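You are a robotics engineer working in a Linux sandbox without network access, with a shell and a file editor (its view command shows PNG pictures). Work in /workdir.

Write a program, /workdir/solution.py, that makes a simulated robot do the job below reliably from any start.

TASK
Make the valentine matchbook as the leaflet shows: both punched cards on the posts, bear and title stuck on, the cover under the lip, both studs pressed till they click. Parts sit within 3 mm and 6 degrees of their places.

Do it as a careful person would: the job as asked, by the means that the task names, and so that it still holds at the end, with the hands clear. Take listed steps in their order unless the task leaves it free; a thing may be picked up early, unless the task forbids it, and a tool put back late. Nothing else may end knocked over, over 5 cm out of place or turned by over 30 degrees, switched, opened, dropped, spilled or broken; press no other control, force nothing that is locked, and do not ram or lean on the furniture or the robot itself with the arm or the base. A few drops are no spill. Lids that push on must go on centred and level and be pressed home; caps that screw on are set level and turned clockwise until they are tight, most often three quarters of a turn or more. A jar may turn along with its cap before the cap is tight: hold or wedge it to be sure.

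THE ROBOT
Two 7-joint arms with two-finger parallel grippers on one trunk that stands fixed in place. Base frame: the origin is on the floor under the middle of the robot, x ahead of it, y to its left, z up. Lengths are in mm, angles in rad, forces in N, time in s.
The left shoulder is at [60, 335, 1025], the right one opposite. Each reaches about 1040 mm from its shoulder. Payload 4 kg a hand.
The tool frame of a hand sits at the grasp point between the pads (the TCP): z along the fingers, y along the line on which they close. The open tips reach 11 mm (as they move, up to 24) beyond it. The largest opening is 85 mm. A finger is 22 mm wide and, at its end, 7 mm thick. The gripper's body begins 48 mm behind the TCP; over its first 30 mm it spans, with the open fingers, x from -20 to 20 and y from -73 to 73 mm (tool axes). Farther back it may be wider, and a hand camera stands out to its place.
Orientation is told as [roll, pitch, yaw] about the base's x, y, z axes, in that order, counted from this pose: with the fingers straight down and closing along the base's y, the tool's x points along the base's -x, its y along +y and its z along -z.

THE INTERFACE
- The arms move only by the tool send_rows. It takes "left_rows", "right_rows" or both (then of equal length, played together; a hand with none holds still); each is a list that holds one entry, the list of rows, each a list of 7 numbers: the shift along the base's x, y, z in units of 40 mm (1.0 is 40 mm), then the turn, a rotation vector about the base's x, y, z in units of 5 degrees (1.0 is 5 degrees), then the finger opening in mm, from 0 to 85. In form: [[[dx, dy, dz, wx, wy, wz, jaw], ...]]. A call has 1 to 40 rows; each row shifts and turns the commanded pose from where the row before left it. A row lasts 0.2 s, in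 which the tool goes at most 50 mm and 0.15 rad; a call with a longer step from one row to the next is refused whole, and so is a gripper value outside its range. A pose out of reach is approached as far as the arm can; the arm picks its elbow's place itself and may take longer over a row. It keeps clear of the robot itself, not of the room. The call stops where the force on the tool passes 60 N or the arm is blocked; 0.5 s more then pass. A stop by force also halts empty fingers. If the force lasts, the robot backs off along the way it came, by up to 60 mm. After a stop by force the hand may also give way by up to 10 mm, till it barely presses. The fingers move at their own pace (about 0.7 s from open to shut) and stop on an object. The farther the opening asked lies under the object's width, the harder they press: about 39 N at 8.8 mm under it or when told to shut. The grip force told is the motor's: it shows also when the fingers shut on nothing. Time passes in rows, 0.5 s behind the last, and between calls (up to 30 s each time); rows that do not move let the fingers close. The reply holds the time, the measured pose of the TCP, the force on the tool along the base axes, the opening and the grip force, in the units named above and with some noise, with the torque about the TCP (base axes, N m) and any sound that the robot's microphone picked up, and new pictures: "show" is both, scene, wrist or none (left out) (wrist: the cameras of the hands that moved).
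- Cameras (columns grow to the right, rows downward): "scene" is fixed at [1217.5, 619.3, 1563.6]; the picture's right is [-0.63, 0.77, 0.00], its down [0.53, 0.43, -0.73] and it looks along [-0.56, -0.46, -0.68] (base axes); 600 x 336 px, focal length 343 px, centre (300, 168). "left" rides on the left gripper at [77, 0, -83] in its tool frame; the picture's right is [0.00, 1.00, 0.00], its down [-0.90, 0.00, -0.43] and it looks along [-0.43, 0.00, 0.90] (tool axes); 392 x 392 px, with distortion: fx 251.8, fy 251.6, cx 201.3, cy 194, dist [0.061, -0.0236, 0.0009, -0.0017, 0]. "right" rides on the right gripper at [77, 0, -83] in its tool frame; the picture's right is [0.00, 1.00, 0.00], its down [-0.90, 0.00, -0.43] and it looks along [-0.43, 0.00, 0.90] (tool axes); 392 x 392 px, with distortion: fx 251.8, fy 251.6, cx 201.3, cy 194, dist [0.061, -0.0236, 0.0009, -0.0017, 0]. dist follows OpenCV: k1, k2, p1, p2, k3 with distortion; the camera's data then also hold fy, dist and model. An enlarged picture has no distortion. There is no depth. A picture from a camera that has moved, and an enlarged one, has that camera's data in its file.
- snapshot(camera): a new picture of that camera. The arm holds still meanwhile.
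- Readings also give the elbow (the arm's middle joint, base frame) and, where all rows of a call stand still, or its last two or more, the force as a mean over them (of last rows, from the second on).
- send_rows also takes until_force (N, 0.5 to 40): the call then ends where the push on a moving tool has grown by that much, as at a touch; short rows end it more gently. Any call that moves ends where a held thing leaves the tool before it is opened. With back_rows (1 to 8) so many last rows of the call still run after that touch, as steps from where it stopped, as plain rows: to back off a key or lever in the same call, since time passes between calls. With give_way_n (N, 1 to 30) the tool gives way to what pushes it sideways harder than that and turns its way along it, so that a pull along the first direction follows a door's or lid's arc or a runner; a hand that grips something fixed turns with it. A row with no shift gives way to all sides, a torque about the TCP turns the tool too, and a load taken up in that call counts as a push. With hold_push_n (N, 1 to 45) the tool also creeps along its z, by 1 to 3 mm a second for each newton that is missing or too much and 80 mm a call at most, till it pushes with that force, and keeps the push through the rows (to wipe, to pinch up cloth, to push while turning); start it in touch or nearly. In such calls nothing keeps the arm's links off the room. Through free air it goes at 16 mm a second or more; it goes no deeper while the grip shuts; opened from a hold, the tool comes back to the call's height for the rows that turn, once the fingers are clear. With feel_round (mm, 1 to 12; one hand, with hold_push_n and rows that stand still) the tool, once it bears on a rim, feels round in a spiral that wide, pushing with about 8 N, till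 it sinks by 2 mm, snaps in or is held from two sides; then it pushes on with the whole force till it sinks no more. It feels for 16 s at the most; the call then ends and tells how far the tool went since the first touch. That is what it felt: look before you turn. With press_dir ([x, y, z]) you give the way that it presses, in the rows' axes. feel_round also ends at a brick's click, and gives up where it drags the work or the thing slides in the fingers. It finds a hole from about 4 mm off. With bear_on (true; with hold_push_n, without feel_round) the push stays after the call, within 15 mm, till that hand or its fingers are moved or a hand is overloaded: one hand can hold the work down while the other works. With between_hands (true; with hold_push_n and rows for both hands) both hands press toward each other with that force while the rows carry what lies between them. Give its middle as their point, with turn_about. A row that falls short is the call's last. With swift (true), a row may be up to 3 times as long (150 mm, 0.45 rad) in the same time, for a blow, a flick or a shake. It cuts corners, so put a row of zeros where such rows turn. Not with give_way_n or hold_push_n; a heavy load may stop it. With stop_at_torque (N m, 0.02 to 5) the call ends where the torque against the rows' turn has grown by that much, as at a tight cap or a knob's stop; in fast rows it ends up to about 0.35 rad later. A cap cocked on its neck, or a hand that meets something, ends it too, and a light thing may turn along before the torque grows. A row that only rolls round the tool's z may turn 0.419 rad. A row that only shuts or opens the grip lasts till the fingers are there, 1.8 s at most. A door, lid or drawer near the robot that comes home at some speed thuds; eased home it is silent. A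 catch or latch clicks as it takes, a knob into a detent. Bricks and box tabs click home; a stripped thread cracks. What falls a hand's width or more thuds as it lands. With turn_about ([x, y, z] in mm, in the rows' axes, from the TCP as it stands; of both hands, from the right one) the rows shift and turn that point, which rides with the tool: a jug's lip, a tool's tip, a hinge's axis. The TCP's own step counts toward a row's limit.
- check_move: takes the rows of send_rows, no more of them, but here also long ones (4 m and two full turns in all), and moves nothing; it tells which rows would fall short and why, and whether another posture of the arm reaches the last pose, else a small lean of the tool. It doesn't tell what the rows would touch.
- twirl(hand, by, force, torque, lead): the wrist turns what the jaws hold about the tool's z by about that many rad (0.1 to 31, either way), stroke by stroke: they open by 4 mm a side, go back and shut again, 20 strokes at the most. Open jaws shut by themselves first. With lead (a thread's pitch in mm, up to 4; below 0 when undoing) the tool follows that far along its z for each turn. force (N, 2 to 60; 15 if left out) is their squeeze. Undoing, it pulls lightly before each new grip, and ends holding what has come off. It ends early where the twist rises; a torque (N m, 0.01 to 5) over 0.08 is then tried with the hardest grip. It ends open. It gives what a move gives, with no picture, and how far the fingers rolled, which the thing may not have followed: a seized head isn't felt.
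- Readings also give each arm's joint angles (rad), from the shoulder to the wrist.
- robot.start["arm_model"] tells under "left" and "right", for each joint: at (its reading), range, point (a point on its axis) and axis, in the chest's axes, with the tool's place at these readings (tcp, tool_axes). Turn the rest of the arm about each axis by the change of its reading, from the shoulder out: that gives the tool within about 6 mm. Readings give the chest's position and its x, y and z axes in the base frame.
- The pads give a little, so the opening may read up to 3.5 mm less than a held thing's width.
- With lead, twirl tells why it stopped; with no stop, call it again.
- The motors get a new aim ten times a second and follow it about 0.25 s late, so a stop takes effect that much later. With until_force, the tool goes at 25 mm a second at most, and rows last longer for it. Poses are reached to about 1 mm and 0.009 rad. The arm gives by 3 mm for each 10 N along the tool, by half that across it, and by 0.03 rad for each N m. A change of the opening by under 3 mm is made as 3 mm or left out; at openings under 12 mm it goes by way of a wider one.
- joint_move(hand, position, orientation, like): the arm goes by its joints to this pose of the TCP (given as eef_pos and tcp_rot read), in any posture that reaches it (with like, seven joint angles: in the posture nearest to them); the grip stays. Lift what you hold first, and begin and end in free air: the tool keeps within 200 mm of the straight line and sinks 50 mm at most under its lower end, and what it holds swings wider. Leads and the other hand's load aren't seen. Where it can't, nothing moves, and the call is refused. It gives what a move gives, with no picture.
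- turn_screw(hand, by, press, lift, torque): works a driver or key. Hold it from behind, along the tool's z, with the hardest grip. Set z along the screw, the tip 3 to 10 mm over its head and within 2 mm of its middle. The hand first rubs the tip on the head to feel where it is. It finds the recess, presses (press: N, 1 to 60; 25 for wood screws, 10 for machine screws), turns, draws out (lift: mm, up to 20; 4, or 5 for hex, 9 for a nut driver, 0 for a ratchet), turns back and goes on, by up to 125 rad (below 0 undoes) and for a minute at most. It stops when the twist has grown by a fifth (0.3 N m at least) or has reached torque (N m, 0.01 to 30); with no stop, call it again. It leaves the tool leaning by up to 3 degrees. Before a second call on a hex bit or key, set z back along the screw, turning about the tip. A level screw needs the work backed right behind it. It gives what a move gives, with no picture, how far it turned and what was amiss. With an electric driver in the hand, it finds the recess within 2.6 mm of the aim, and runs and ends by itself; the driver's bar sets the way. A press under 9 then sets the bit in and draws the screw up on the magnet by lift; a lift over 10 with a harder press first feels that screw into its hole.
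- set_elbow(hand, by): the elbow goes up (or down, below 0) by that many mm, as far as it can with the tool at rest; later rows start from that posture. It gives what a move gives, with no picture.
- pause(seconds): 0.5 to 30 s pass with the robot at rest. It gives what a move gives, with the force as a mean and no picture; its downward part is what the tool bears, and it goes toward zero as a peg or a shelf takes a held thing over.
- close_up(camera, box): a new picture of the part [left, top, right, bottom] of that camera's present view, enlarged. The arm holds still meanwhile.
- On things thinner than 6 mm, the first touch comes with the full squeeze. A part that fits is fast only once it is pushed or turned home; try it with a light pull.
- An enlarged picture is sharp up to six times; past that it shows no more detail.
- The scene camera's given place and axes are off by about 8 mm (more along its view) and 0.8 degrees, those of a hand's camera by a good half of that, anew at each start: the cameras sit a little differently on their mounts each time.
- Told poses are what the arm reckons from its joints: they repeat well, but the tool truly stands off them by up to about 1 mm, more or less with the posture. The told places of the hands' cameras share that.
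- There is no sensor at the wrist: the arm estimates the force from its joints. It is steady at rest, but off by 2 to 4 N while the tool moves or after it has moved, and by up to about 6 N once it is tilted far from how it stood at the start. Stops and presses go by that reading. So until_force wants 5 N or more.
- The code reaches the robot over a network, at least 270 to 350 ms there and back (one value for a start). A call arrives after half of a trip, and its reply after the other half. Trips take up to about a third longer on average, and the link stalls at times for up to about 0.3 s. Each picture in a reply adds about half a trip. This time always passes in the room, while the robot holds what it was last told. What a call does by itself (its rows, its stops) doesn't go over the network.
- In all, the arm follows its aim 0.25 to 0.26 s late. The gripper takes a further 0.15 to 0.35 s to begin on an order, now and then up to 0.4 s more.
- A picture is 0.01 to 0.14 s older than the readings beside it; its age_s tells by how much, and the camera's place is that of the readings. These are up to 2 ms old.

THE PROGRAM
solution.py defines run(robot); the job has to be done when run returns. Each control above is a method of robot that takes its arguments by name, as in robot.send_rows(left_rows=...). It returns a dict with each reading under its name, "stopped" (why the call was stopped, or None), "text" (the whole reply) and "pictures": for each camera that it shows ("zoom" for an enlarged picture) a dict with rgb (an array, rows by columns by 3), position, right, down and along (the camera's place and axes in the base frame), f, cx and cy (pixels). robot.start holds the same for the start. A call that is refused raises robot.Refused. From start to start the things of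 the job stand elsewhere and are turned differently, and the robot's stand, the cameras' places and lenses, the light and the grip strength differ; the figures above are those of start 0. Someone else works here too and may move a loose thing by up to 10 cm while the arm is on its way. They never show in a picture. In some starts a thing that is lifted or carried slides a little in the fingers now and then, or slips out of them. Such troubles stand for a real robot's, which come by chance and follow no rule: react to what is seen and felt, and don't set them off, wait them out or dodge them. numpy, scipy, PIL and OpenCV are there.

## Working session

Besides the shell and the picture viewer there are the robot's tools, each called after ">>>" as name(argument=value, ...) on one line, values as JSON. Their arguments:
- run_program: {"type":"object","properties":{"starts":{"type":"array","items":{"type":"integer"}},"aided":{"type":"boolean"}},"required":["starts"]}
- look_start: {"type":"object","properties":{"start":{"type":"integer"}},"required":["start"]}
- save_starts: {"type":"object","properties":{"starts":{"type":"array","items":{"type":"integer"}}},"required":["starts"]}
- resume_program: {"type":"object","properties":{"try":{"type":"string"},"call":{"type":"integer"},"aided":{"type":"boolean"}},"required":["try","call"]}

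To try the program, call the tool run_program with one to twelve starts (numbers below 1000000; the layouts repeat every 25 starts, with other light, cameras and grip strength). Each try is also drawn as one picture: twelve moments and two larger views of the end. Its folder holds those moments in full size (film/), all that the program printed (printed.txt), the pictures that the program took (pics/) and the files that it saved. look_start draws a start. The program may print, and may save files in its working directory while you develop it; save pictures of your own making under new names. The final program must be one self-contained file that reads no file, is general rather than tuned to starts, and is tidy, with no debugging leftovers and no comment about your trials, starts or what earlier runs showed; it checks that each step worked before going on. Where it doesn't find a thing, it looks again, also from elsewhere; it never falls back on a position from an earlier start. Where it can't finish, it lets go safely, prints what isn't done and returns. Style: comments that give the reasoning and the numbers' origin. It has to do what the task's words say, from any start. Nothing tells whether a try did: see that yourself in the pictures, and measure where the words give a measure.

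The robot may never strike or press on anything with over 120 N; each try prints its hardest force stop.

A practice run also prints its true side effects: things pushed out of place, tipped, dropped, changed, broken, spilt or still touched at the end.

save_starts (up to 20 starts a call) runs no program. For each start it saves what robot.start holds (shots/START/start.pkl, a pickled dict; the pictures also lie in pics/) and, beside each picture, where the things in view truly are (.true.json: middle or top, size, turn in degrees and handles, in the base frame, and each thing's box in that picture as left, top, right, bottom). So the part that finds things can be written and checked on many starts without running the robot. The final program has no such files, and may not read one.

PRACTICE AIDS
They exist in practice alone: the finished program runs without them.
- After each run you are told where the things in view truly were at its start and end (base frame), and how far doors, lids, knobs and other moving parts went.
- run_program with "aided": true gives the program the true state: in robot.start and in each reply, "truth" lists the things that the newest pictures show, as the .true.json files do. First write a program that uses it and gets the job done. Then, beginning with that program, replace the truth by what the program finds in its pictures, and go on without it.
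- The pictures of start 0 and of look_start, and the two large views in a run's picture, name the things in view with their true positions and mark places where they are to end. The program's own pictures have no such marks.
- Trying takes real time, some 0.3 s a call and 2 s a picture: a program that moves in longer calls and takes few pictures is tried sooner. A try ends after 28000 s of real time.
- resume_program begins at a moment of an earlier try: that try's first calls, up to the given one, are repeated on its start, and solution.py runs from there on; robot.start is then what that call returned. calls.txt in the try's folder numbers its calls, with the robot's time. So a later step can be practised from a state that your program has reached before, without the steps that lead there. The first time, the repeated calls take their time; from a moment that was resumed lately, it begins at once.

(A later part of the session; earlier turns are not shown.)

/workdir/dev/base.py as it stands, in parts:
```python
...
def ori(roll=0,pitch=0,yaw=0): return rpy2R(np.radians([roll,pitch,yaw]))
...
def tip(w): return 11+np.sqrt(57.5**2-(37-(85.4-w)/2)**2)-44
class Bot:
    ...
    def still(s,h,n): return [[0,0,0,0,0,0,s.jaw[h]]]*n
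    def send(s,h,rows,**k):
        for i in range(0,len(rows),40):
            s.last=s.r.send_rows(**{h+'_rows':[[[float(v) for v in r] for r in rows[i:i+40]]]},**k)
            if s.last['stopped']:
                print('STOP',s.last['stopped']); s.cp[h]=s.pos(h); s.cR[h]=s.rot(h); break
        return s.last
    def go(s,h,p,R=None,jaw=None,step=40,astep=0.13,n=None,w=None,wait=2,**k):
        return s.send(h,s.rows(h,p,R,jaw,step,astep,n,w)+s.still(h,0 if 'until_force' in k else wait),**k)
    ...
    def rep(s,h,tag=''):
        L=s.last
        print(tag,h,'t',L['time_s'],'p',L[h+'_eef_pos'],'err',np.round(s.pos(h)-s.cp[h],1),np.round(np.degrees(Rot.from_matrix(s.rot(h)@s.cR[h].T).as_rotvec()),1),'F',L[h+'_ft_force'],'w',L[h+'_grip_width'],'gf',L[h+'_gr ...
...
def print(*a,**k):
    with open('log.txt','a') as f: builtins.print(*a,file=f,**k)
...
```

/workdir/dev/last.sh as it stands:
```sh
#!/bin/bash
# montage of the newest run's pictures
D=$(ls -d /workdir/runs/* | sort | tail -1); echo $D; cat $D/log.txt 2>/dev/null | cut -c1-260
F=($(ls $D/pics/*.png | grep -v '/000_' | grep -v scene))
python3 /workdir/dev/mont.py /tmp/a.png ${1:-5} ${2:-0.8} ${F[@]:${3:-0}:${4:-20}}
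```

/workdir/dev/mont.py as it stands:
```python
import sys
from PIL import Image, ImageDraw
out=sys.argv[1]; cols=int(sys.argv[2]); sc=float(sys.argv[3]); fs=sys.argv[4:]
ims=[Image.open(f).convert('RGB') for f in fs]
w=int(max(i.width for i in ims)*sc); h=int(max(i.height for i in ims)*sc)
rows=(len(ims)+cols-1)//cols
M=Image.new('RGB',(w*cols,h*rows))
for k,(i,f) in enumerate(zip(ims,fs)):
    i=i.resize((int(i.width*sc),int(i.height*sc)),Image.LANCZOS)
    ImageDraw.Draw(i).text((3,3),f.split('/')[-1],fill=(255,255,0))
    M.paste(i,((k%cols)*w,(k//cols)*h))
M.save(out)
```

View /tmp/a.png

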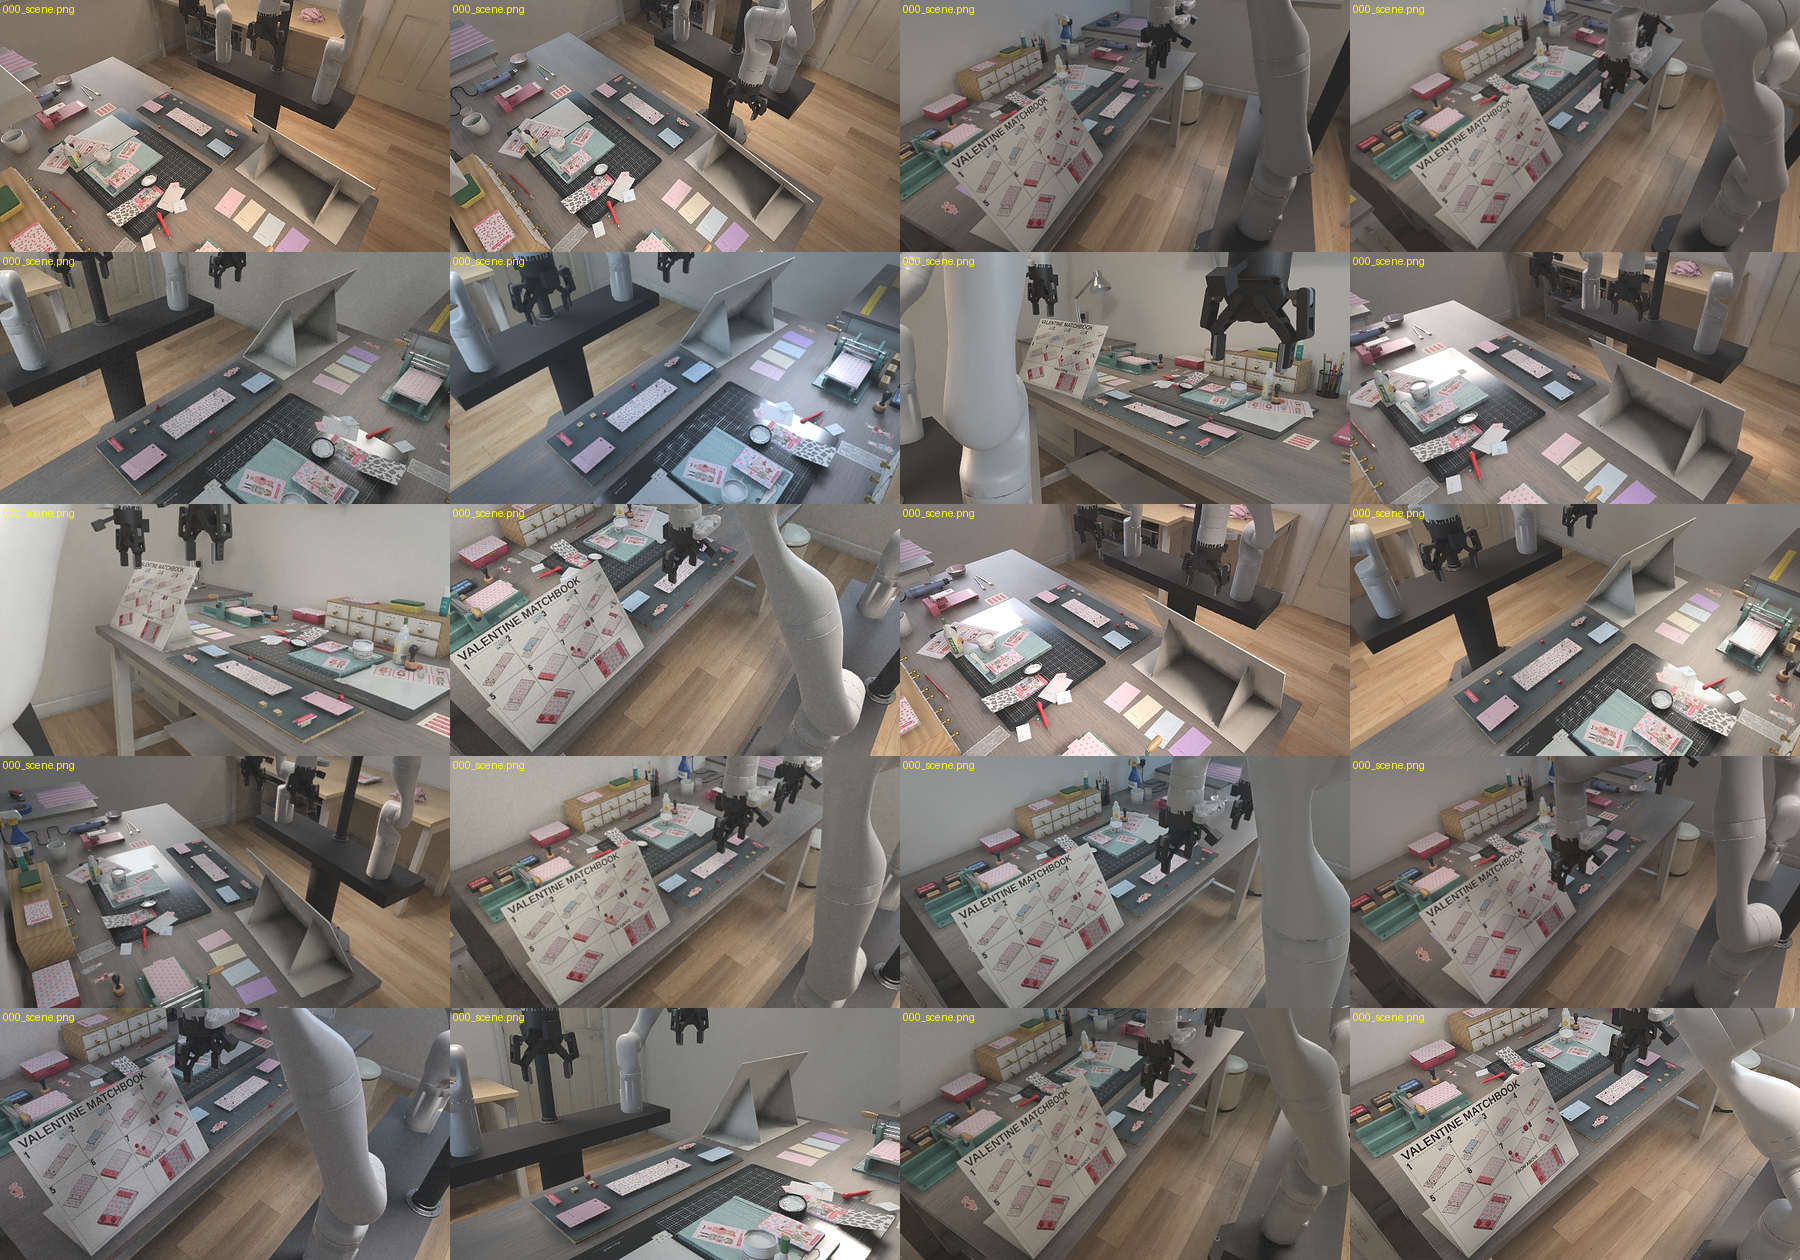

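```bash
cd /workdir && for r in 005 006 007; do echo == $r; sed -n '/^def run/,$p' runs/${r}_start0/solution.py; cat runs/${r}_start0/log.txt runs/${r}_start0/printed.txt 2>/dev/null | cut -c1-200 | tail -60; done; tail -3 runs/014_start0/calls.txt
```

```text
== 005
def run(robot):
    b=Bot(robot); h='left'
    print(type(robot.start['truth']))
    turn(b,h,[570,60,900],[0,0,270]); b.rep(h); print(b.last['text'])
    R=ori(0,0,-90)
    for w in (0,26,58,85):
        b.go(h,[580 if w<80 else 590,75,758+tip(w)+4],R,jaw=w); b.rep(h)
        b.go(h,b.pos(h)-[0,0,10],R,n=20,until_force=5); b.rep(h,'touch %d'%w); print(b.last['text'].split('\n')[0], 'tip',b.pos(h)[2]-758,'model',tip(w))
        b.last=robot.pause(seconds=0.5); b.rep(h)
        b.go(h,b.pos(h)+[0,0,30],R)
    R=ori(0,0,-92)
    b.go(h,[675,155,830],R,jaw=66)
    b.go(h,[675,155,770+tip(58)-2],R,show='wrist'); b.rep(h); truth(b,'blue')
    for w in (61,58,55):
        b.go(h,[675,155,770+tip(58)-2],R,jaw=w,n=3,show='wrist'); b.rep(h,'jaw %d'%w); truth(b,'blue')
        print(b.last['text'][-300:])
    zoom(b,h,[675,155,770],90)
    b.go(h,[675,155,830],R,step=10,show='wrist'); b.rep(h); truth(b,'blue')
    zoom(b,h,b.pos(h)-[0,0,18],90)
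    R=ori(0,0,-90)
    b.go(h,[640,-28,805],R,step=25,show='wrist'); b.rep(h); truth(b,'blue','wrap')
    zoom(b,h,[640,13,780],60)
    b.go(h,[640,-28,790],R,step=2,show='wrist',until_force=5); b.rep(h); truth(b,'blue','wrap')
    zoom(b,h,[640,13,775],60)
    b.go(h,b.pos(h),R,jaw=64,n=3,show='wrist'); b.rep(h); truth(b,'blue','wrap')
    b.go(h,b.pos(h)+[0,0,50],R,show='wrist'); b.rep(h); truth(b,'blue','wrap')
jaw 61 left t 43.1 p [673.8, 155.7, 784.7] r [-0.007, 0.003, -1.6] F [-0.3, -0.3, 0.6] M [0.11, -0.06, 0.03] w 60.8 gf 0.0 stop None
   T {'name': 'blue punched card', 'centre': [675.0, 155.0, 771.0], 'size': [58.0, 96.0, 1.0], 'yaw': 178.0, 'tilt': 0, 'foot_top_z': [770.0, 771.0]}
   T {'name': 'small blue card', 'centre': [960.0, 211.0, 755.0], 'size': [42.0, 43.0, 0.0], 'yaw': -119.0, 'tilt': 10, 'foot_top_z': [750.0, 760.0]}
85.3
right_grasp_force: 0.0
right_joint angles: [-0.663, 0.302, -1.272, 1.543, 0.288, 1.508, 2.527]
right_elbow: [147.9, -411.1, 1428.1]
left joints allow a turn about the tool's z of: [5.236, -1.571]
chest position: [-0.1, 0.0, 1024.8]
chest axes: [[1.0, 0.0, 0.0], [0.0, 1.0, 0.0], [0.0, 0.0, 1.0]]
jaw 58 left t 44.9 p [675.0, 154.5, 787.7] r [0.0, 0.004, -1.606] F [-0.6, 0.3, -0.5] M [0.06, -0.25, -0.02] w 58.0 gf 0.1 stop None
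   T {'name': 'blue punched card', 'centre': [675.0, 154.0, 771.0], 'size': [58.0, 96.0, 1.0], 'yaw': 178.0, 'tilt': 0, 'foot_top_z': [771.0, 772.0]}
   T {'name': 'small blue card', 'centre': [960.0, 211.0, 755.0], 'size': [42.0, 43.0, 0.0], 'yaw': -119.0, 'tilt': 10, 'foot_top_z': [750.0, 760.0]}
85.3
right_grasp_force: 0.1
right_joint angles: [-0.663, 0.302, -1.272, 1.543, 0.288, 1.508, 2.527]
right_elbow: [147.9, -411.1, 1428.1]
left joints allow a turn about the tool's z of: [5.236, -1.571]
chest position: [-0.1, 0.0, 1024.8]
chest axes: [[1.0, 0.0, 0.0], [0.0, 1.0, 0.0], [0.0, 0.0, 1.0]]
jaw 55 left t 46.5 p [674.9, 154.5, 787.6] r [0.005, -0.002, -1.607] F [-1.6, 0.1, -1.1] M [0.06, -0.35, -0.02] w 58.0 gf 19.5 stop None
   T {'name': 'blue punched card', 'centre': [675.0, 154.0, 771.0], 'size': [58.0, 96.0, 1.0], 'yaw': 178.0, 'tilt': 0, 'foot_top_z': [770.0, 772.0]}
   T {'name': 'small blue card', 'centre': [960.0, 211.0, 755.0], 'size': [42.0, 43.0, 0.0], 'yaw': -119.0, 'tilt': 10, 'foot_top_z': [750.0, 760.0]}
ght_grasp_force: 0.1
right_joint angles: [-0.663, 0.302, -1.272, 1.543, 0.288, 1.508, 2.527]
right_elbow: [147.9, -411.1, 1428.1]
left joints allow a turn about the tool's z of: [5.236, -1.745]
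chest position: [-0.2, 0.0, 1024.8]
chest axes: [[1.0, 0.0, 0.0001], [0.0, 1.0, 0.0], [-0.0001, 0.0, 1.0]]
 left t 48.9 p [675.0, 155.7, 830.4] r [-0.005, -0.003, -1.606] F [-0.7, 0.2, 0.5] M [-0.01, -0.17, -0.01] w 58.0 gf 18.8 stop None
   T {'name': 'blue punched card', 'centre': [675.0, 156.0, 814.0], 'size': [58.0, 96.0, 1.0], 'yaw': 178.0, 'tilt': 0, 'foot_top_z': [813.0, 815.0]}
   T {'name': 'small blue card', 'centre': [960.0, 211.0, 755.0], 'size': [42.0, 43.0, 0.0], 'yaw': -119.0, 'tilt': 10, 'foot_top_z': [750.0, 760.0]}
 left t 52.1 p [639.2, -28.8, 804.1] r [0.0, 0.002, -1.567] F [2.5, 0.5, 1.4] M [-0.09, 0.38, -0.01] w 58.0 gf 19.1 stop None
   T {'name': 'blue punched card', 'centre': [639.0, -29.0, 788.0], 'size': [58.0, 96.0, 1.0], 'yaw': -180.0, 'tilt': 0, 'foot_top_z': [787.0, 788.0]}
   T {'name': 'matchbook wrap', 'centre': [640.0, -30.0, 768.0], 'size': [70.0, 104.0, 1.0], 'yaw': -180.0, 'tilt': 0, 'foot_top_z': [768.0, 769.0]}
   T {'name': 'matchbook wrap foot fold', 'centre': [640.0, 26.0, 768.0], 'now': 0.0}
   T {'name': 'matchbook wrap spine', 'centre': [640.0, -85.0, 768.0], 'now': -0.0}
   T {'name': 'matchbook wrap lip', 'centre': [640.0, 41.0, 768.0], 'now': -0.0}
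   T {'name': 'matchbook wrap front cover', 'centre': [640.0, -133.0, 768.0], 'now': -0.0}
 left t 55.2 p [640.3, -27.6, 789.9] r [0.002, 0.002, -1.576] F [0.2, -0.4, 1.5] M [-0.05, 0.06, 0.02] w 58.0 gf 19.4 stop None
   T {'name': 'blue punched card', 'centre': [640.0, -28.0, 773.0], 'size': [58.0, 96.0, 1.0], 'yaw': 180.0, 'tilt': 0, 'foot_top_z': [773.0, 774.0]}
   T {'name': 'matchbook wrap', 'centre': [640.0, -30.0, 768.0], 'size': [70.0, 104.0, 1.0], 'yaw': 180.0, 'tilt': 0, 'foot_top_z': [768.0, 769.0]}
   T {'name': 'matchbook wrap foot fold', 'centre': [641.0, 26.0, 768.0], 'now': 0.0}
   T {'name': 'matchbook wrap spine', 'centre': [640.0, -85.0, 768.0], 'now': 0.0}
   T {'name': 'matchbook wrap lip', 'centre': [641.0, 41.0, 768.0], 'now': -0.0}
   T {'name': 'matchbook wrap front cover', 'centre': [640.0, -133.0, 769.0], 'now': 0.0}
 left t 57.3 p [640.3, -27.7, 790.4] r [0.002, 0.002, -1.567] F [0.0, -0.9, 1.7] M [0.04, 0.05, 0.06] w 64.0 gf 0.0 stop None
   T {'name': 'blue punched card', 'centre': [640.0, -28.0, 770.0], 'size': [58.0, 96.0, 1.0], 'yaw': 180.0, 'tilt': 0, 'foot_top_z': [769.0, 770.0]}
   T {'name': 'matchbook wrap', 'centre': [640.0, -30.0, 768.0], 'size': [70.0, 104.0, 1.0], 'yaw': 180.0, 'tilt': 0, 'foot_top_z': [768.0, 769.0]}
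   T {'name': 'matchbook wrap foot fold', 'centre': [641.0, 26.0, 768.0], 'now': 0.0}
   T {'name': 'matchbook wrap spine', 'centre': [640.0, -85.0, 768.0], 'now': 0.0}
   T {'name': 'matchbook wrap lip', 'centre': [641.0, 41.0, 768.0], 'now': -0.0}
   T {'name': 'matchbook wrap front cover', 'centre': [640.0, -133.0, 769.0], 'now': 0.0}
 left t 58.9 p [640.9, -27.3, 840.4] r [-0.003, -0.003, -1.574] F [-0.1, 1.2, 1.6] M [-0.14, -0.06, 0.11] w 64.0 gf 0.2 stop None
   T {'name': 'blue punched card', 'centre': [640.0, -28.0, 770.0], 'size': [58.0, 96.0, 1.0], 'yaw': 180.0, 'tilt': 0, 'foot_top_z': [769.0, 770.0]}
   T {'name': 'matchbook wrap', 'centre': [640.0, -30.0, 768.0], 'size': [70.0, 104.0, 1.0], 'yaw': 180.0, 'tilt': 0, 'foot_top_z': [768.0, 769.0]}
   T {'name': 'matchbook wrap foot fold', 'centre': [641.0, 26.0, 768.0], 'now': 0.0}
   T {'name': 'matchbook wrap spine', 'centre': [640.0, -85.0, 768.0], 'now': 0.0}
   T {'name': 'matchbook wrap lip', 'centre': [641.0, 41.0, 768.0], 'now': -0.0}
   T {'name': 'matchbook wrap front cover', 'centre': [640.0, -133.0, 769.0], 'now': 0.0}
== 006
def run(robot):
    b=Bot(robot); h='right'
    R=ori(45,0,0)
    def at(y,z,w=85,R=R,x=640): return np.array([x,y,z])-R@[0,-w/2,tip(w)]   # inner tip edge of the lower finger
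    b.go(h,at(-185,830),R); b.rep(h)
    b.go(h,at(-181,765),R,step=15); b.rep(h)
    b.go(h,at(-175.5,765),R,step=3,show='wrist'); b.rep(h); truth(b,'wrap')
    def arc(a,r): a=np.radians(a); return at(-85-r*np.cos(a),766+r*np.sin(a))
    for a,r in((5,89),(15,86),(30,83),(45,80),(60,78),(75,76),(90,75)):
        b.go(h,arc(a,r),R,step=5,show='wrist'); b.rep(h,str(a)); truth(b,'wrap')
    b.go(h,arc(70,75),R,step=5,show='wrist'); b.rep(h,'back70'); truth(b,'wrap')
    b.go(h,arc(50,78),R,step=5,show='wrist'); b.rep(h,'back50'); truth(b,'wrap')
    for a,r in((70,75),(90,75),(110,75),(130,75),(150,75),(165,75),(170,75)):
        b.go(h,arc(a,r),R,step=5,show='wrist'); b.rep(h,str(a)); truth(b,'wrap')
    for a,r in((160,75),(140,75),(120,75)):
        b.go(h,arc(a,r),R,step=5,show='wrist'); b.rep(h,'back'+str(a)); truth(b,'wrap')
    robot.pause(seconds=5); peek(b,'wrap')
 right t 2.9 p [640.6, -162.4, 867.8] err [ 0.6  0.5 -0.2] [-0.1  0.2  0.2] F [1.7, -1.6, 3.1] w 85.3 gf 0.0 []
 right t 5.1 p [640.6, -158.3, 802.9] err [ 0.6  0.6 -0.1] [-0.2  0.2  0.1] F [-0.1, -1.1, 1.3] w 85.3 gf 0.1 []
 right t 6.8 p [641.2, -153.1, 803.1] err [1.2 0.3 0.1] [-0.2  0.2  0.1] F [0.1, -2.4, 1.9] w 85.3 gf 0.0 []
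     T wrap foot fold:0.0 | wrap front cover:-0.0 | wrap lip:0.0 | wrap spine:-0.0 | wrap:[640, -30, 768] y-180.0 t0 [768.0, 769.0]
5 right t 8.5 p [640.7, -151.1, 811.9] err [0.7 0.4 0.2] [ 0.1 -0.2  0.1] F [0.0, -2.0, 1.9] w 85.3 gf 0.0 []
     T wrap foot fold:0.0 | wrap front cover:1.1 | wrap lip:0.0 | wrap spine:1.3 | wrap:[640, -28, 770] y-180.0 t1 [768.0, 771.0]
15 right t 10.7 p [640.4, -145.6, 826.4] err [0.4 0.3 0.2] [ 0.2 -0.1  0.1] F [1.3, -1.2, 1.8] w 85.3 gf 0.0 []
     T wrap foot fold:0.0 | wrap front cover:1.4 | wrap lip:0.0 | wrap spine:1.5 | wrap:[640, -23, 773] y-180.0 t5 [769.0, 778.0]
30 right t 13.1 p [640.7, -134.9, 845.5] err [ 0.7 -0.2  0. ] [ 0.1 -0.2  0.1] F [0.5, 0.2, 0.5] w 85.3 gf 0.0 []
     T wrap foot fold:0.0 | wrap front cover:1.6 | wrap lip:0.0 | wrap spine:1.7 | wrap:[640, -14, 777] y-180.0 t10 [768.0, 787.0]
45 right t 15.4 p [640.4, -119.5, 860.4] err [ 0.4 -0.1 -0.1] [ 0.1 -0.2  0.1] F [1.4, 0.5, 1.7] w 85.3 gf 0.1 []
     T wrap foot fold:0.0 | wrap front cover:-0.0 | wrap lip:0.0 | wrap spine:0.0 | wrap:[640, -9, 768] y-180.0 t0 [768.0, 769.0]
60 right t 17.8 p [640.5, -102.0, 871.6] err [ 0.5 -0.1  0.1] [ 0.1 -0.2  0.1] F [1.2, 1.6, 1.6] w 85.3 gf 0.0 []
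     T wrap foot fold:0.0 | wrap front cover:-0.0 | wrap lip:0.0 | wrap spine:0.0 | wrap:[640, -9, 768] y-180.0 t0 [768.0, 769.0]
75 right t 20.2 p [640.3, -82.2, 877.4] err [0.3 0.3 0. ] [ 0.1 -0.2  0.1] F [0.9, 1.0, 1.2] w 85.3 gf 0.1 []
     T wrap foot fold:0.0 | wrap front cover:-0.0 | wrap lip:0.0 | wrap spine:0.0 | wrap:[640, -9, 768] y-180.0 t0 [768.0, 769.0]
90 right t 22.4 p [640.4, -62.1, 879.1] err [0.4 0.8 0.1] [ 0.1 -0.2  0.1] F [-0.8, 1.4, 1.2] w 85.3 gf 0.0 []
     T wrap foot fold:0.0 | wrap front cover:-0.0 | wrap lip:0.0 | wrap spine:0.0 | wrap:[640, -9, 768] y-180.0 t0 [768.0, 769.0]
back70 right t 25.0 p [640.3, -88.2, 873.9] err [ 0.3  0.3 -0.5] [ 0.2 -0.1  0.1] F [0.2, 0.5, 0.2] w 85.3 gf 0.1 []
     T wrap foot fold:0.0 | wrap front cover:-0.0 | wrap lip:0.0 | wrap spine:0.0 | wrap:[640, -9, 768] y-180.0 t0 [768.0, 769.0]
back50 right t 27.5 p [640.3, -113.1, 863.0] err [ 0.3 -0.1 -0.7] [ 0.2 -0.1  0.1] F [-0.3, 0.1, 0.1] w 85.3 gf 0.1 []
     T wrap foot fold:0.0 | wrap front cover:-0.0 | wrap lip:0.0 | wrap spine:0.0 | wrap:[640, -9, 768] y-180.0 t0 [768.0, 769.0]
70 right t 30.1 p [641.1, -88.5, 874.5] err [1.1 0.  0.1] [ 0.1 -0.2  0.1] F [1.3, 1.0, 3.6] w 85.3 gf 0.0 []
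     T wrap foot fold:0.0 | wrap front cover:-0.0 | wrap lip:0.0 | wrap spine:0.0 | wrap:[640, -9, 768] y-180.0 t0 [768.0, 769.0]
90 right t 32.7 p [640.3, -62.7, 879.2] err [0.3 0.2 0.2] [ 0.1 -0.2  0.1] F [-0.7, -0.9, 2.4] w 85.3 gf 0.2 []
     T wrap foot fold:0.0 | wrap front cover:-0.0 | wrap lip:0.0 | wrap spine:0.0 | wrap:[640, -9, 768] y-180.0 t0 [768.0, 769.0]
110 right t 35.3 p [640.3, -36.6, 874.1] err [ 0.3  0.6 -0.3] [ 0.2 -0.2  0.1] F [1.5, 1.3, 2.2] w 85.3 gf 0.1 []
     T wrap foot fold:0.0 | wrap front cover:-0.0 | wrap lip:0.0 | wrap spine:0.0 | wrap:[640, -9, 768] y-180.0 t0 [768.0, 769.0]
130 right t 37.8 p [640.7, -13.9, 861.3] err [ 0.7  0.7 -0.1] [ 0.2 -0.1  0.1] F [-0.7, -0.3, 3.5] w 85.3 gf 0.1 []
     T wrap foot fold:0.0 | wrap front cover:-0.0 | wrap lip:0.0 | wrap spine:0.0 | wrap:[640, -9, 768] y-180.0 t0 [768.0, 769.0]
150 right t 40.4 p [640.5, 3.1, 841.5] err [0.5 1.  0. ] [ 0.2 -0.1  0.1] F [1.1, -0.4, 2.0] w 85.3 gf 0.0 []
     T wrap foot fold:0.0 | wrap front cover:-0.0 | wrap lip:0.0 | wrap spine:0.0 | wrap:[640, -9, 768] y-180.0 t0 [768.0, 769.0]
165 right t 42.6 p [640.4, 10.5, 823.2] err [ 0.4  0.9 -0.2] [ 0.1 -0.2  0.1] F [1.0, -1.2, 2.5] w 85.3 gf 0.1 []
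     T wrap foot fold:0.0 | wrap front cover:-0.0 | wrap lip:0.0 | wrap spine:0.0 | wrap:[640, -9, 768] y-180.0 t0 [768.0, 769.0]
170 right t 44.4 p [640.2, 11.6, 816.8] err [ 0.2  0.6 -0.2] [ 0.2 -0.1  0.1] F [2.4, -1.3, 3.4] w 85.3 gf 0.1 []
     T wrap foot fold:0.0 | wrap front cover:-0.0 | wrap lip:0.0 | wrap spine:0.0 | wrap:[640, -9, 768] y-180.0 t0 [768.0, 769.0]
back160 right t 46.3 p [640.7, 8.4, 829.4] err [ 0.7  0.8 -0.2] [ 0.1 -0.2  0.1] F [2.4, 0.7, 3.8] w 85.3 gf 0.2 []
     T wrap foot fold:0.0 | wrap front cover:-0.0 | wrap lip:0.0 | wrap spine:0.0 | wrap:[640, -9, 768] y-180.0 t0 [768.0, 769.0]
back140 right t 48.9 p [640.6, -4.8, 852.6] err [0.6 0.6 0.4] [ 0.1 -0.2  0.1] F [0.7, 0.5, 2.8] w 85.3 gf 0.0 []
     T wrap foot fold:0.0 | wrap front cover:-0.0 | wrap lip:0.0 | wrap spine:0.0 | wrap:[640, -9, 768] y-180.0 t0 [768.0, 769.0]
back120 right t 51.5 p [640.4, -24.3, 869.0] err [0.4 1.1 0.1] [ 0.1 -0.2  0.1] F [0.6, 1.3, 3.3] w 85.3 gf 0.1 []
     T wrap foot fold:0.0 | wrap front cover:-0.0 | wrap lip:0.0 | wrap spine:0.0 | wrap:[640, -9, 768] y-180.0 t0 [768.0, 769.0]
     T wrap foot fold:0.0 | wrap front cover:-0.0 | wrap lip:0.0 | wrap spine:0.0 | wrap:[640, -9, 768] y-180.0 t0 [768.0, 769.0]
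== 007
def run(robot):
    b=Bot(robot); h='left'
    RL=ori(-30,0,0)
    def atl(y,z): return np.array([640,y,z])-RL@[0,7,tip(0)]
    b.go(h,atl(17,830),RL,jaw=0); b.go(h,atl(17,773),RL,step=15); b.rep(h)
    b.go(h,atl(17,765),RL,step=1,until_force=6); b.rep(h)
    b.go(h,b.cp[h]-[0,0,3],RL,step=1,wait=3); b.rep(h,'press')
    h='right'
    R=ori(45,0,0)
    def at(y,z,w=85,R=R,x=640): return np.array([x,y,z])-R@[0,-w/2,tip(w)]   # inner tip edge of the lower finger
    b.go(h,at(-185,830),R); 
    b.go(h,at(-181,765),R,step=15)
    b.go(h,at(-174,764.5),R,step=3); b.rep(h)
    def arc(a,r,w=85): a=np.radians(a); return at(-85-r*np.cos(a),766+r*np.sin(a),w)
    for a,r in((5,88),(15,85),(30,82),(45,80),(60,78),(75,76),(90,75)):
        b.go(h,arc(a,r),R,step=5,show='wrist' if a%45==0 else 'none'); b.rep(h,str(a)); truth(b,'wrap')
    b.go(h,arc(70,75),R,step=5,show='wrist'); b.rep(h,'back70'); truth(b,'wrap')
    b.go(h,arc(50,78),R,step=5,show='wrist'); b.rep(h,'back50'); truth(b,'wrap')
    for a,r,w in((70,75,70),(90,75,50),(110,70,20),(130,65,0),(150,60,0),(160,60,0),(168,60,0)):
        b.go(h,arc(a,r,w),R,jaw=w,step=5,show='wrist'); b.rep(h,str(a)); truth(b,'wrap')
    b.rep('left')
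    for a,r in((150,60),(130,60),(100,60),(80,60)):
        b.go(h,arc(a,r,0),R,step=5,show='wrist'); b.rep(h,'back'+str(a)); truth(b,'wrap')
    robot.pause(seconds=5); peek(b,'wrap')
 left t 5.0 p [639.5, 24.0, 797.0] err [-0.5  1.  -0.5] [ 0.3 -0.  -0.1] F [-0.1, -1.1, 0.3] w 0.0 gf 23.6 []
 left t 7.4 p [639.9, 23.7, 791.7] err [-0.1  0.7  2.2] [ 0.3 -0.1  0. ] F [-0.1, 0.2, 4.4] w 0.0 gf 23.5 []
press left t 9.4 p [640.1, 23.4, 791.2] err [0.1 0.4 4.7] [ 0.1 -0.1 -0.1] F [-2.1, 0.7, 8.8] w 0.0 gf 23.2 []
 right t 16.4 p [640.0, -152.0, 802.7] err [ 0.  -0.1  0.2] [-0.  -0.2 -0. ] F [0.9, -1.1, 3.4] w 85.3 gf 0.1 []
5 right t 18.0 p [640.1, -150.7, 812.0] err [ 0.1 -0.2  0.4] [-0.  -0.2 -0.1] F [1.2, -0.3, 1.0] w 85.3 gf 0.7 []
     T wrap foot fold:0.5 | wrap front cover:3.3 | wrap lip:-0.0 | wrap spine:3.5 | wrap:[641, -31, 768] y-180.0 t0 [768.0, 769.0]
15 right t 20.1 p [640.2, -144.6, 826.5] err [0.2 0.4 0.5] [-0.  -0.2 -0.1] F [1.2, 0.7, 0.8] w 85.3 gf 0.1 []
     T wrap foot fold:0.5 | wrap front cover:8.4 | wrap lip:-0.0 | wrap spine:9.0 | wrap:[641, -31, 768] y-180.0 t0 [768.0, 769.0]
30 right t 22.3 p [640.3, -134.0, 845.6] err [ 0.3 -0.1  0.6] [-0.  -0.2 -0.1] F [0.0, 1.6, 1.3] w 85.3 gf 0.2 []
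     T wrap foot fold:0.5 | wrap front cover:13.9 | wrap lip:-0.0 | wrap spine:17.2 | wrap:[641, -31, 768] y-180.0 t0 [768.0, 769.0]
45 right t 24.5 p [640.1, -119.5, 861.1] err [ 0.1 -0.1  0.6] [-0.  -0.2 -0.1] F [0.9, -0.4, 1.5] w 85.3 gf 0.1 []
     T wrap foot fold:0.5 | wrap front cover:13.3 | wrap lip:-0.0 | wrap spine:30.7 | wrap:[641, -31, 768] y-180.0 t0 [768.0, 769.0]
60 right t 26.9 p [640.8, -101.9, 872.0] err [ 0.8 -0.   0.5] [-0.  -0.2 -0.1] F [0.6, -2.3, 0.4] w 85.3 gf 0.3 []
     T wrap foot fold:0.5 | wrap front cover:12.1 | wrap lip:-0.0 | wrap spine:46.2 | wrap:[641, -31, 768] y-180.0 t0 [768.0, 769.0]
75 right t 29.1 p [640.5, -82.0, 877.8] err [0.5 0.5 0.4] [-0.  -0.2 -0. ] F [0.2, -1.1, 1.1] w 85.3 gf 0.5 []
     T wrap foot fold:0.5 | wrap front cover:11.1 | wrap lip:-0.0 | wrap spine:62.7 | wrap:[641, -31, 768] y-180.0 t0 [768.0, 769.0]
90 right t 31.1 p [640.5, -62.8, 879.7] err [0.5 0.1 0.7] [-0.  -0.2 -0. ] F [-1.3, 0.3, 2.1] w 85.3 gf 0.1 []
     T wrap foot fold:0.5 | wrap front cover:10.0 | wrap lip:-0.0 | wrap spine:78.5 | wrap:[641, -31, 768] y-180.0 t0 [768.0, 769.0]
back70 right t 33.7 p [640.0, -88.4, 874.7] err [0.  0.1 0.3] [-0.  -0.2 -0. ] F [0.8, 0.5, 4.4] w 85.3 gf 0.4 []
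     T wrap foot fold:0.5 | wrap front cover:6.1 | wrap lip:-0.0 | wrap spine:61.9 | wrap:[641, -31, 768] y-180.0 t0 [768.0, 769.0]
back50 right t 36.2 p [640.0, -112.8, 863.7] err [ 0.   0.2 -0. ] [-0.  -0.2 -0.1] F [-0.8, 0.6, 5.2] w 85.3 gf 0.0 []
     T wrap foot fold:0.5 | wrap front cover:2.6 | wrap lip:-0.0 | wrap spine:45.3 | wrap:[641, -31, 768] y-180.0 t0 [768.0, 769.0]
70 right t 38.4 p [640.1, -97.8, 873.5] err [ 0.1 -0.2  0.6] [-0.  -0.2 -0. ] F [-1.4, -0.3, 2.1] w 70.5 gf 0.0 []
     T wrap foot fold:0.5 | wrap front cover:5.4 | wrap lip:-0.0 | wrap spine:62.2 | wrap:[641, -31, 768] y-180.0 t0 [768.0, 769.0]
90 right t 40.6 p [640.3, -82.4, 873.9] err [ 0.3 -0.1  0.3] [-0.  -0.2 -0. ] F [0.3, -0.1, 1.8] w 50.4 gf 0.0 []
     T wrap foot fold:0.5 | wrap front cover:9.0 | wrap lip:-0.0 | wrap spine:79.2 | wrap:[641, -31, 768] y-180.0 t0 [768.0, 769.0]
110 right t 43.0 p [640.3, -70.2, 860.9] err [0.3 1.  4.8] [ 0.1 -0.3  0. ] F [-0.1, -0.9, 9.9] w 21.6 gf 3.4 []
     T wrap foot fold:0.5 | wrap front cover:1.0 | wrap lip:-0.0 | wrap spine:106.7 | wrap:[641, -31, 768] y-180.0 t0 [768.0, 769.0]
130 right t 45.5 p [640.9, -60.9, 855.0] err [ 0.9 -0.6 22.1] [-0.9 -0.4 -0. ] F [-5.4, -6.2, 35.7] w 20.0 gf 38.4 []
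     T wrap foot fold:0.6 | wrap front cover:-61.1 | wrap lip:-0.0 | wrap spine:172.0 | wrap:[641, -31, 768] y-180.0 t0 [768.0, 769.0]
STOP stopped in row 7 (right hand): the held thing left the tool; the commanded pose is now the measured one
150 right t 48.5 p [640.5, -50.4, 813.3] err [0. 0. 0.] [0. 0. 0.] F [1.8, 0.2, 1.4] w 0.0 gf 31.6 []
     T wrap foot fold:0.6 | wrap front cover:-20.9 | wrap lip:-0.0 | wrap spine:170.1 | wrap:[641, -30, 768] y-180.0 t0 [768.0, 769.0]
160 right t 50.5 p [639.7, -45.9, 803.8] err [-0.3 -0.2  0.2] [ 0.  -0.  -0.1] F [1.6, -0.6, 2.3] w 0.0 gf 31.8 []
     T wrap foot fold:0.6 | wrap front cover:-9.5 | wrap lip:-0.0 | wrap spine:172.0 | wrap:[641, -30, 768] y-180.0 t0 [768.0, 769.0]
168 right t 52.2 p [640.9, -44.5, 801.0] err [ 0.9 -1.1  5.4] [ 0.2 -0.2 -0.2] F [-1.8, -4.7, 9.7] w 0.0 gf 31.2 []
     T wrap foot fold:0.6 | wrap front cover:-7.7 | wrap lip:-0.0 | wrap spine:172.0 | wrap:[642, -30, 768] y-180.0 t0 [768.0, 769.0]
 left t 52.2 p [641.2, 24.0, 791.4] err [1.2 1.  4.9] [-0.1 -0.4  0.1] F [-0.4, 1.5, 1.0] w 0.0 gf 23.3 []
back150 right t 54.4 p [640.7, -50.2, 812.9] err [ 0.7 -0.  -0.2] [-0.  -0.1 -0.2] F [0.4, -0.7, 1.2] w 0.0 gf 31.3 []
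     T wrap foot fold:0.8 | wrap front cover:-18.4 | wrap lip:-0.0 | wrap spine:168.2 | wrap:[642, -30, 768] y-180.0 t0 [768.0, 769.0]
back130 right t 56.8 p [640.4, -63.8, 829.1] err [ 0.4 -0.2  0. ] [-0.  -0.1 -0.2] F [0.6, 0.3, 2.8] w 0.0 gf 31.4 []
     T wrap foot fold:0.8 | wrap front cover:-19.1 | wrap lip:-0.0 | wrap spine:162.9 | wrap:[642, -30, 768] y-180.0 t0 [768.0, 769.0]
back100 right t 59.6 p [640.4, -91.6, 842.5] err [0.4 0.1 0.3] [-0.   0.  -0.2] F [0.1, -1.1, 2.5] w 0.0 gf 31.0 []
     T wrap foot fold:0.8 | wrap front cover:-19.1 | wrap lip:-0.0 | wrap spine:162.8 | wrap:[642, -30, 768] y-180.0 t0 [768.0, 769.0]
back80 right t 62.0 p [639.9, -113.0, 842.6] err [-0.1 -0.5  0.4] [-0.   0.  -0.2] F [-0.2, -0.5, 3.1] w 0.0 gf 31.4 []
     T wrap foot fold:0.8 | wrap front cover:-19.1 | wrap lip:-0.0 | wrap spine:162.8 | wrap:[642, -30, 768] y-180.0 t0 [768.0, 769.0]
     T wrap foot fold:0.8 | wrap front cover:-19.1 | wrap lip:-0.0 | wrap spine:162.8 | wrap:[642, -30, 768] y-180.0 t0 [768.0, 769.0]
70 123.2 s close_up
71 126.0 s send_rows
72 126.3 s close_up
```

```bash
cd /workdir && cat >> dev/base.py <<'EOF'
def hinges(b,tag='',r=None):
    T={t['name']:t for t in (r or b.last).get('truth',[])}
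    g=lambda n:T.get('matchbook wrap '+n,{}).get('now')
    w=T.get('matchbook wrap',{})
    print(f"{tag:10s} t={(r or b.last)['time_s']} spine {g('spine')} cover {g('front cover')} foot {g('foot fold')} lip {g('lip')} | wrap {w.get('centre')} y{w.get('yaw')} t{w.get('tilt')} | FL {b.last['left_ft_force']} FR {b.last['right_ft_force']}")
EOF
cat > dev/e1.py <<'EOF'
def run(robot):
    b=Bot(robot); h='left'; b.jaw['right']=0
    b.go(h,[600,130,900]); b.go(h,[600,130,900],w=np.radians([0,0,-270]))
    RL=ori(-30,0,0)
    def atl(y,z): return np.array([640,y,z])-RL@[0,7,tip(0)]
    b.go(h,atl(17,830),RL,jaw=0); b.go(h,atl(17,775),RL,step=15); b.rep(h)
    b.go(h,atl(17,765),RL,step=1,until_force=6); b.rep(h)
    b.go(h,b.cp[h]-[0,0,4],RL,step=1,wait=3); b.rep(h,'press')
    h='right'
    R=ori(45,0,0)
    def at(y,z,w=85,R=R,x=640): return np.array([x,y,z])-R@[0,-w/2,tip(w)]   # inner tip edge of the lower finger
    b.go(h,at(-185,830),R,jaw=85); 
    b.go(h,at(-181,765),R,step=15)
    b.go(h,at(-174,764.5),R,step=3); b.rep(h)
    def arc(a,r,w=85): a=np.radians(a); return at(-85-r*np.cos(a),766+r*np.sin(a),w)
    def path(L,w=85,tag=''):
        rows=[]
        for a,r in L: rows+=b.rows(h,arc(a,r,w),R,step=6)
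        b.send(h,rows+b.still(h,2),show='both'); hinges(b,tag+str(L[-1]))
    path([(5,88),(15,85),(30,82),(45,80)])
    path([(60,78),(75,76),(90,75)])
    path([(70,75),(50,78),(30,82),(20,100)])
    b.go(h,arc(20,100,0),R,jaw=0,n=5,show='both'); hinges(b,'free')
    path([(20,70),(50,70),(70,65),(90,65)],0)
    path([(105,65),(120,65)],0)
    path([(105,65),(90,65),(70,65),(50,65)],0,'back')
    path([(70,65),(90,65),(105,65),(120,65),(135,65)],0)
    path([(150,65)],0)
    path([(160,65)],0)
    b.go('left',atl(40,800),RL,step=6,show='both'); hinges(b,'left off')
    b.go(h,b.cp[h]-[0,0,25],step=1,until_force=6,show='both'); hinges(b,'down'); b.rep(h)
    b.go(h,b.cp[h]-[0,0,4],step=1,show='both'); hinges(b,'down4'); b.rep(h)
    b.last=robot.pause(seconds=3)
    b.go(h,b.cp[h]+[0,0,10],step=2,show='both'); hinges(b,'up10')
    b.go(h,b.cp[h]+[0,-20,30],step=4,show='both'); hinges(b,'up40')
    b.go(h,b.cp[h]+[0,-40,30],step=4,show='both'); hinges(b,'up70')
    b.go(h,b.cp[h]+[0,-40,10],step=4,show='both',wait=20); hinges(b,'up80')
EOF
cat dev/base.py dev/e1.py > solution.py
```

```text
(no output)
```

>>> resume_program(try="014_start0", call=72, aided=true)

```text
start 0: the program ran to its end; ended at 223 s after 27 calls; force stops 0; side effects: none; picture: runs/015_start0/film.png
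truly, at the start (base frame, mm): blue punched card middle [675.0, 155.0, 771.0], turned 178.0 degrees; pink punched card middle [675.0, -275.0, 771.0], turned -178.0 degrees; padded bear sticker middle [580.0, 139.0, 771.0], turned -180.0 degrees; padded title sticker middle [580.0, -295.0, 771.0], turned -180.0 degrees; red press stud middle [496.0, -331.0, 757.0], turned -90.0 degrees; red press stud middle [743.0, -141.0, 758.0], turned -2.0 degrees; matchbook wrap lip middle [640.0, 41.0, 768.0], turned to 0.0 degrees (shut 90.0, open 0.0); matchbook wrap front cover middle [640.0, -133.0, 768.0], turned to -0.0 degrees (shut 90.0, open 0.0); matchbook wrap foot fold middle [640.0, 26.0, 768.0], turned to 0.0 degrees (shut 90.0, open 0.0); matchbook wrap spine middle [640.0, -85.0, 768.0], turned to -0.0 degrees (shut 90.0, open 0.0); matchbook wrap middle [640.0, -30.0, 768.0], turned -180.0 degrees; grey project board middle [635.0, -60.0, 760.0], turned -90.0 degrees
truly, at the end (base frame, mm): blue punched card middle [641.0, -28.0, 770.0], turned -180.0 degrees; pink punched card middle [642.0, -28.0, 771.0], turned -179.0 degrees; padded bear sticker middle [641.0, -39.0, 773.0], turned 175.0 degrees; red press stud middle [743.0, -141.0, 758.0], turned -2.0 degrees; matchbook wrap lip middle [641.0, 42.0, 769.0], turned to -0.0 degrees (shut 90.0, open 0.0); matchbook wrap foot fold middle [641.0, 27.0, 769.0], turned to 0.3 degrees (shut 90.0, open 0.0); matchbook wrap front cover middle [641.0, -68.0, 818.0], turned to 23.6 degrees (shut 90.0, open 0.0); matchbook wrap middle [641.0, -29.0, 768.0], turned -180.0 degrees; matchbook wrap spine middle [641.0, -82.0, 772.0], turned to 84.4 degrees (shut 90.0, open 0.0); grey project board middle [635.0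, -60.0, 760.0], turned -90.0 degrees; floral card scrap middle [836.0, -203.0, 756.0], turned -92.0 degrees; envelope cutout middle [913.0, 135.0, 757.0], turned -90.0 degrees; decorated library card middle [918.0, -128.0, 765.0], turned -68.0 degrees; black jar lid middle [963.0, 58.0, 769.0], turned -89.0 degrees; black craft mat middle [949.0, -100.0, 753.0], turned -90.0 degrees; blank library card middle [955.0, 165.0, 756.0], turned -71.0 degrees
truly, parts that move: matchbook wrap lip turns from 90 (shut) to 0 (open) degrees: 0 at the start, 0 to 0 on the way, -0 at the end; matchbook wrap front cover turns from 90 (shut) to 0 (open) degrees: -0 at the start, -1.6 to 45.9 on the way, 23.6 at the end; matchbook wrap foot fold turns from 90 (shut) to 0 (open) degrees: 0 at the start, 0 to 0.3 on the way, 0.3 at the end; matchbook wrap spine turns from 90 (shut) to 0 (open) degrees: -0 at the start, -0 to 144.9 on the way, 84.4 at the end
```

```bash
cd /workdir && dev/last.sh 6 0.75 14 24
```

```text
/workdir/runs/015_start0
 left t 141.6 p [639.7, 23.5, 799.2] err [-0.3  0.5 -0.3] [-0.   0.1 -0.2] F [0.8, 1.0, 0.4] w 0.0 gf 25.7 []
STOP stopped in row 10 (left hand): the force on the tool changed by as much as was asked; the commanded pose now lies on the row's line, as far along as the tool got
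 left t 144.6 p [640.1, 23.5, 794.0] err [0. 0. 0.] [0. 0. 0.] F [0.2, 1.5, 2.6] w 0.0 gf 26.7 []
press left t 146.8 p [640.4, 23.2, 793.6] err [ 0.3 -0.3  3.6] [-0.2 -0.   0.2] F [-0.8, 2.1, 7.0] w 0.0 gf 26.1 []
 right t 154.6 p [639.5, -151.6, 802.9] err [-0.5  0.3  0.4] [ 0.2 -0.1 -0.2] F [0.1, -0.8, 4.4] w 85.3 gf 0.1 []
(45, 80)   t=158.4 spine 30.6 cover 13.6 foot 0.1 lip 0.0 | wrap [641.0, -30.0, 768.0] y-180.0 t0 | FL [-0.6, 2.0, 7.0] FR [1.1, -0.2, 3.6]
(90, 75)   t=162.4 spine 77.3 cover 10.4 foot 0.1 lip 0.0 | wrap [641.0, -30.0, 768.0] y-180.0 t0 | FL [-0.5, 1.9, 7.0] FR [1.5, -1.3, 2.2]
(20, 100)  t=167.7 spine 37.7 cover 1.2 foot 0.1 lip 0.0 | wrap [641.0, -30.0, 768.0] y-180.0 t0 | FL [-0.5, 1.9, 7.0] FR [-0.5, -1.1, 2.8]
free       t=170.2 spine 28.5 cover -1.6 foot 0.1 lip 0.0 | wrap [641.0, -30.0, 768.0] y-180.0 t0 | FL [-0.4, 1.9, 6.9] FR [-1.0, 0.7, 2.3]
(90, 65)   t=175.7 spine 82.7 cover 8.9 foot 0.1 lip 0.0 | wrap [641.0, -30.0, 768.0] y-180.0 t0 | FL [-0.4, 1.9, 6.9] FR [1.4, 0.0, 3.7]
(120, 65)  t=178.5 spine 112.0 cover 8.5 foot 0.1 lip 0.0 | wrap [641.0, -30.0, 768.0] y-180.0 t0 | FL [-0.3, 1.9, 6.8] FR [-0.9, 0.6, 3.1]
back(50, 65) t=182.8 spine 56.9 cover 1.3 foot 0.1 lip -0.0 | wrap [641.0, -30.0, 768.0] y-180.0 t0 | FL [-0.2, 1.7, 6.9] FR [1.7, 0.1, 3.1]
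(135, 65)  t=187.7 spine 127.4 cover 8.0 foot 0.1 lip -0.0 | wrap [641.0, -30.0, 768.0] y-180.0 t0 | FL [-0.1, 1.6, 6.6] FR [-0.1, -1.3, 1.1]
(150, 65)  t=189.9 spine 144.9 cover 7.3 foot 0.1 lip -0.0 | wrap [641.0, -30.0, 768.0] y-180.0 t0 | FL [-0.2, 1.7, 7.0] FR [-0.2, -1.5, 2.3]
(160, 65)  t=191.8 spine 143.5 cover 21.3 foot 0.1 lip -0.0 | wrap [641.0, -30.0, 768.0] y-180.0 t0 | FL [-0.2, 1.7, 7.0] FR [0.4, -0.7, 4.4]
left off   t=194.7 spine 143.2 cover 21.4 foot 0.3 lip -0.0 | wrap [641.0, -29.0, 768.0] y-180.0 t0 | FL [2.3, 0.2, 1.0] FR [0.1, -0.6, 4.4]
STOP stopped in row 16 (right hand): the force on the tool changed by as much as was asked; the commanded pose now lies on the row's line, as far along as the tool got
down       t=199.1 spine 132.4 cover 45.9 foot 0.3 lip -0.0 | wrap [641.0, -29.0, 768.0] y-180.0 t0 | FL [2.2, 0.1, 1.0] FR [-1.4, -1.0, 4.6]
 right t 199.1 p [639.2, -41.0, 795.5] err [0. 0. 0.] [0. 0. 0.] F [-1.4, -1.0, 4.6] w 0.0 gf 28.7 []
down4      t=201.4 spine 133.6 cover 44.6 foot 0.3 lip -0.0 | wrap [641.0, -29.0, 768.0] y-180.0 t0 | FL [2.2, 0.2, 1.0] FR [-2.7, -1.8, 9.6]
 right t 201.4 p [639.2, -40.9, 795.3] err [0.  0.1 3.8] [ 0.2 -0.1 -0. ] F [-2.7, -1.8, 9.6] w 0.0 gf 28.8 []
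up10       t=207.8 spine 134.6 cover 37.5 foot 0.3 lip -0.0 | wrap [641.0, -29.0, 768.0] y-180.0 t0 | FL [2.3, 0.1, 1.0] FR [-0.8, -0.6, 3.7]
up40       t=211.3 spine 105.4 cover 27.3 foot 0.3 lip -0.0 | wrap [641.0, -29.0, 768.0] y-180.0 t0 | FL [2.3, 0.1, 1.0] FR [0.7, -1.0, 2.0]
up70       t=215.4 spine 84.4 cover 23.6 foot 0.3 lip -0.0 | wrap [641.0, -29.0, 768.0] y-180.0 t0 | FL [2.3, 0.1, 1.0] FR [-0.1, 0.6, 3.6]
up80       t=222.8 spine 84.4 cover 23.6 foot 0.3 lip -0.0 | wrap [641.0, -29.0, 768.0] y-180.0 t0 | FL [2.2, 0.1, 1.0] FR [0.5, 1.0, 2.6]
```

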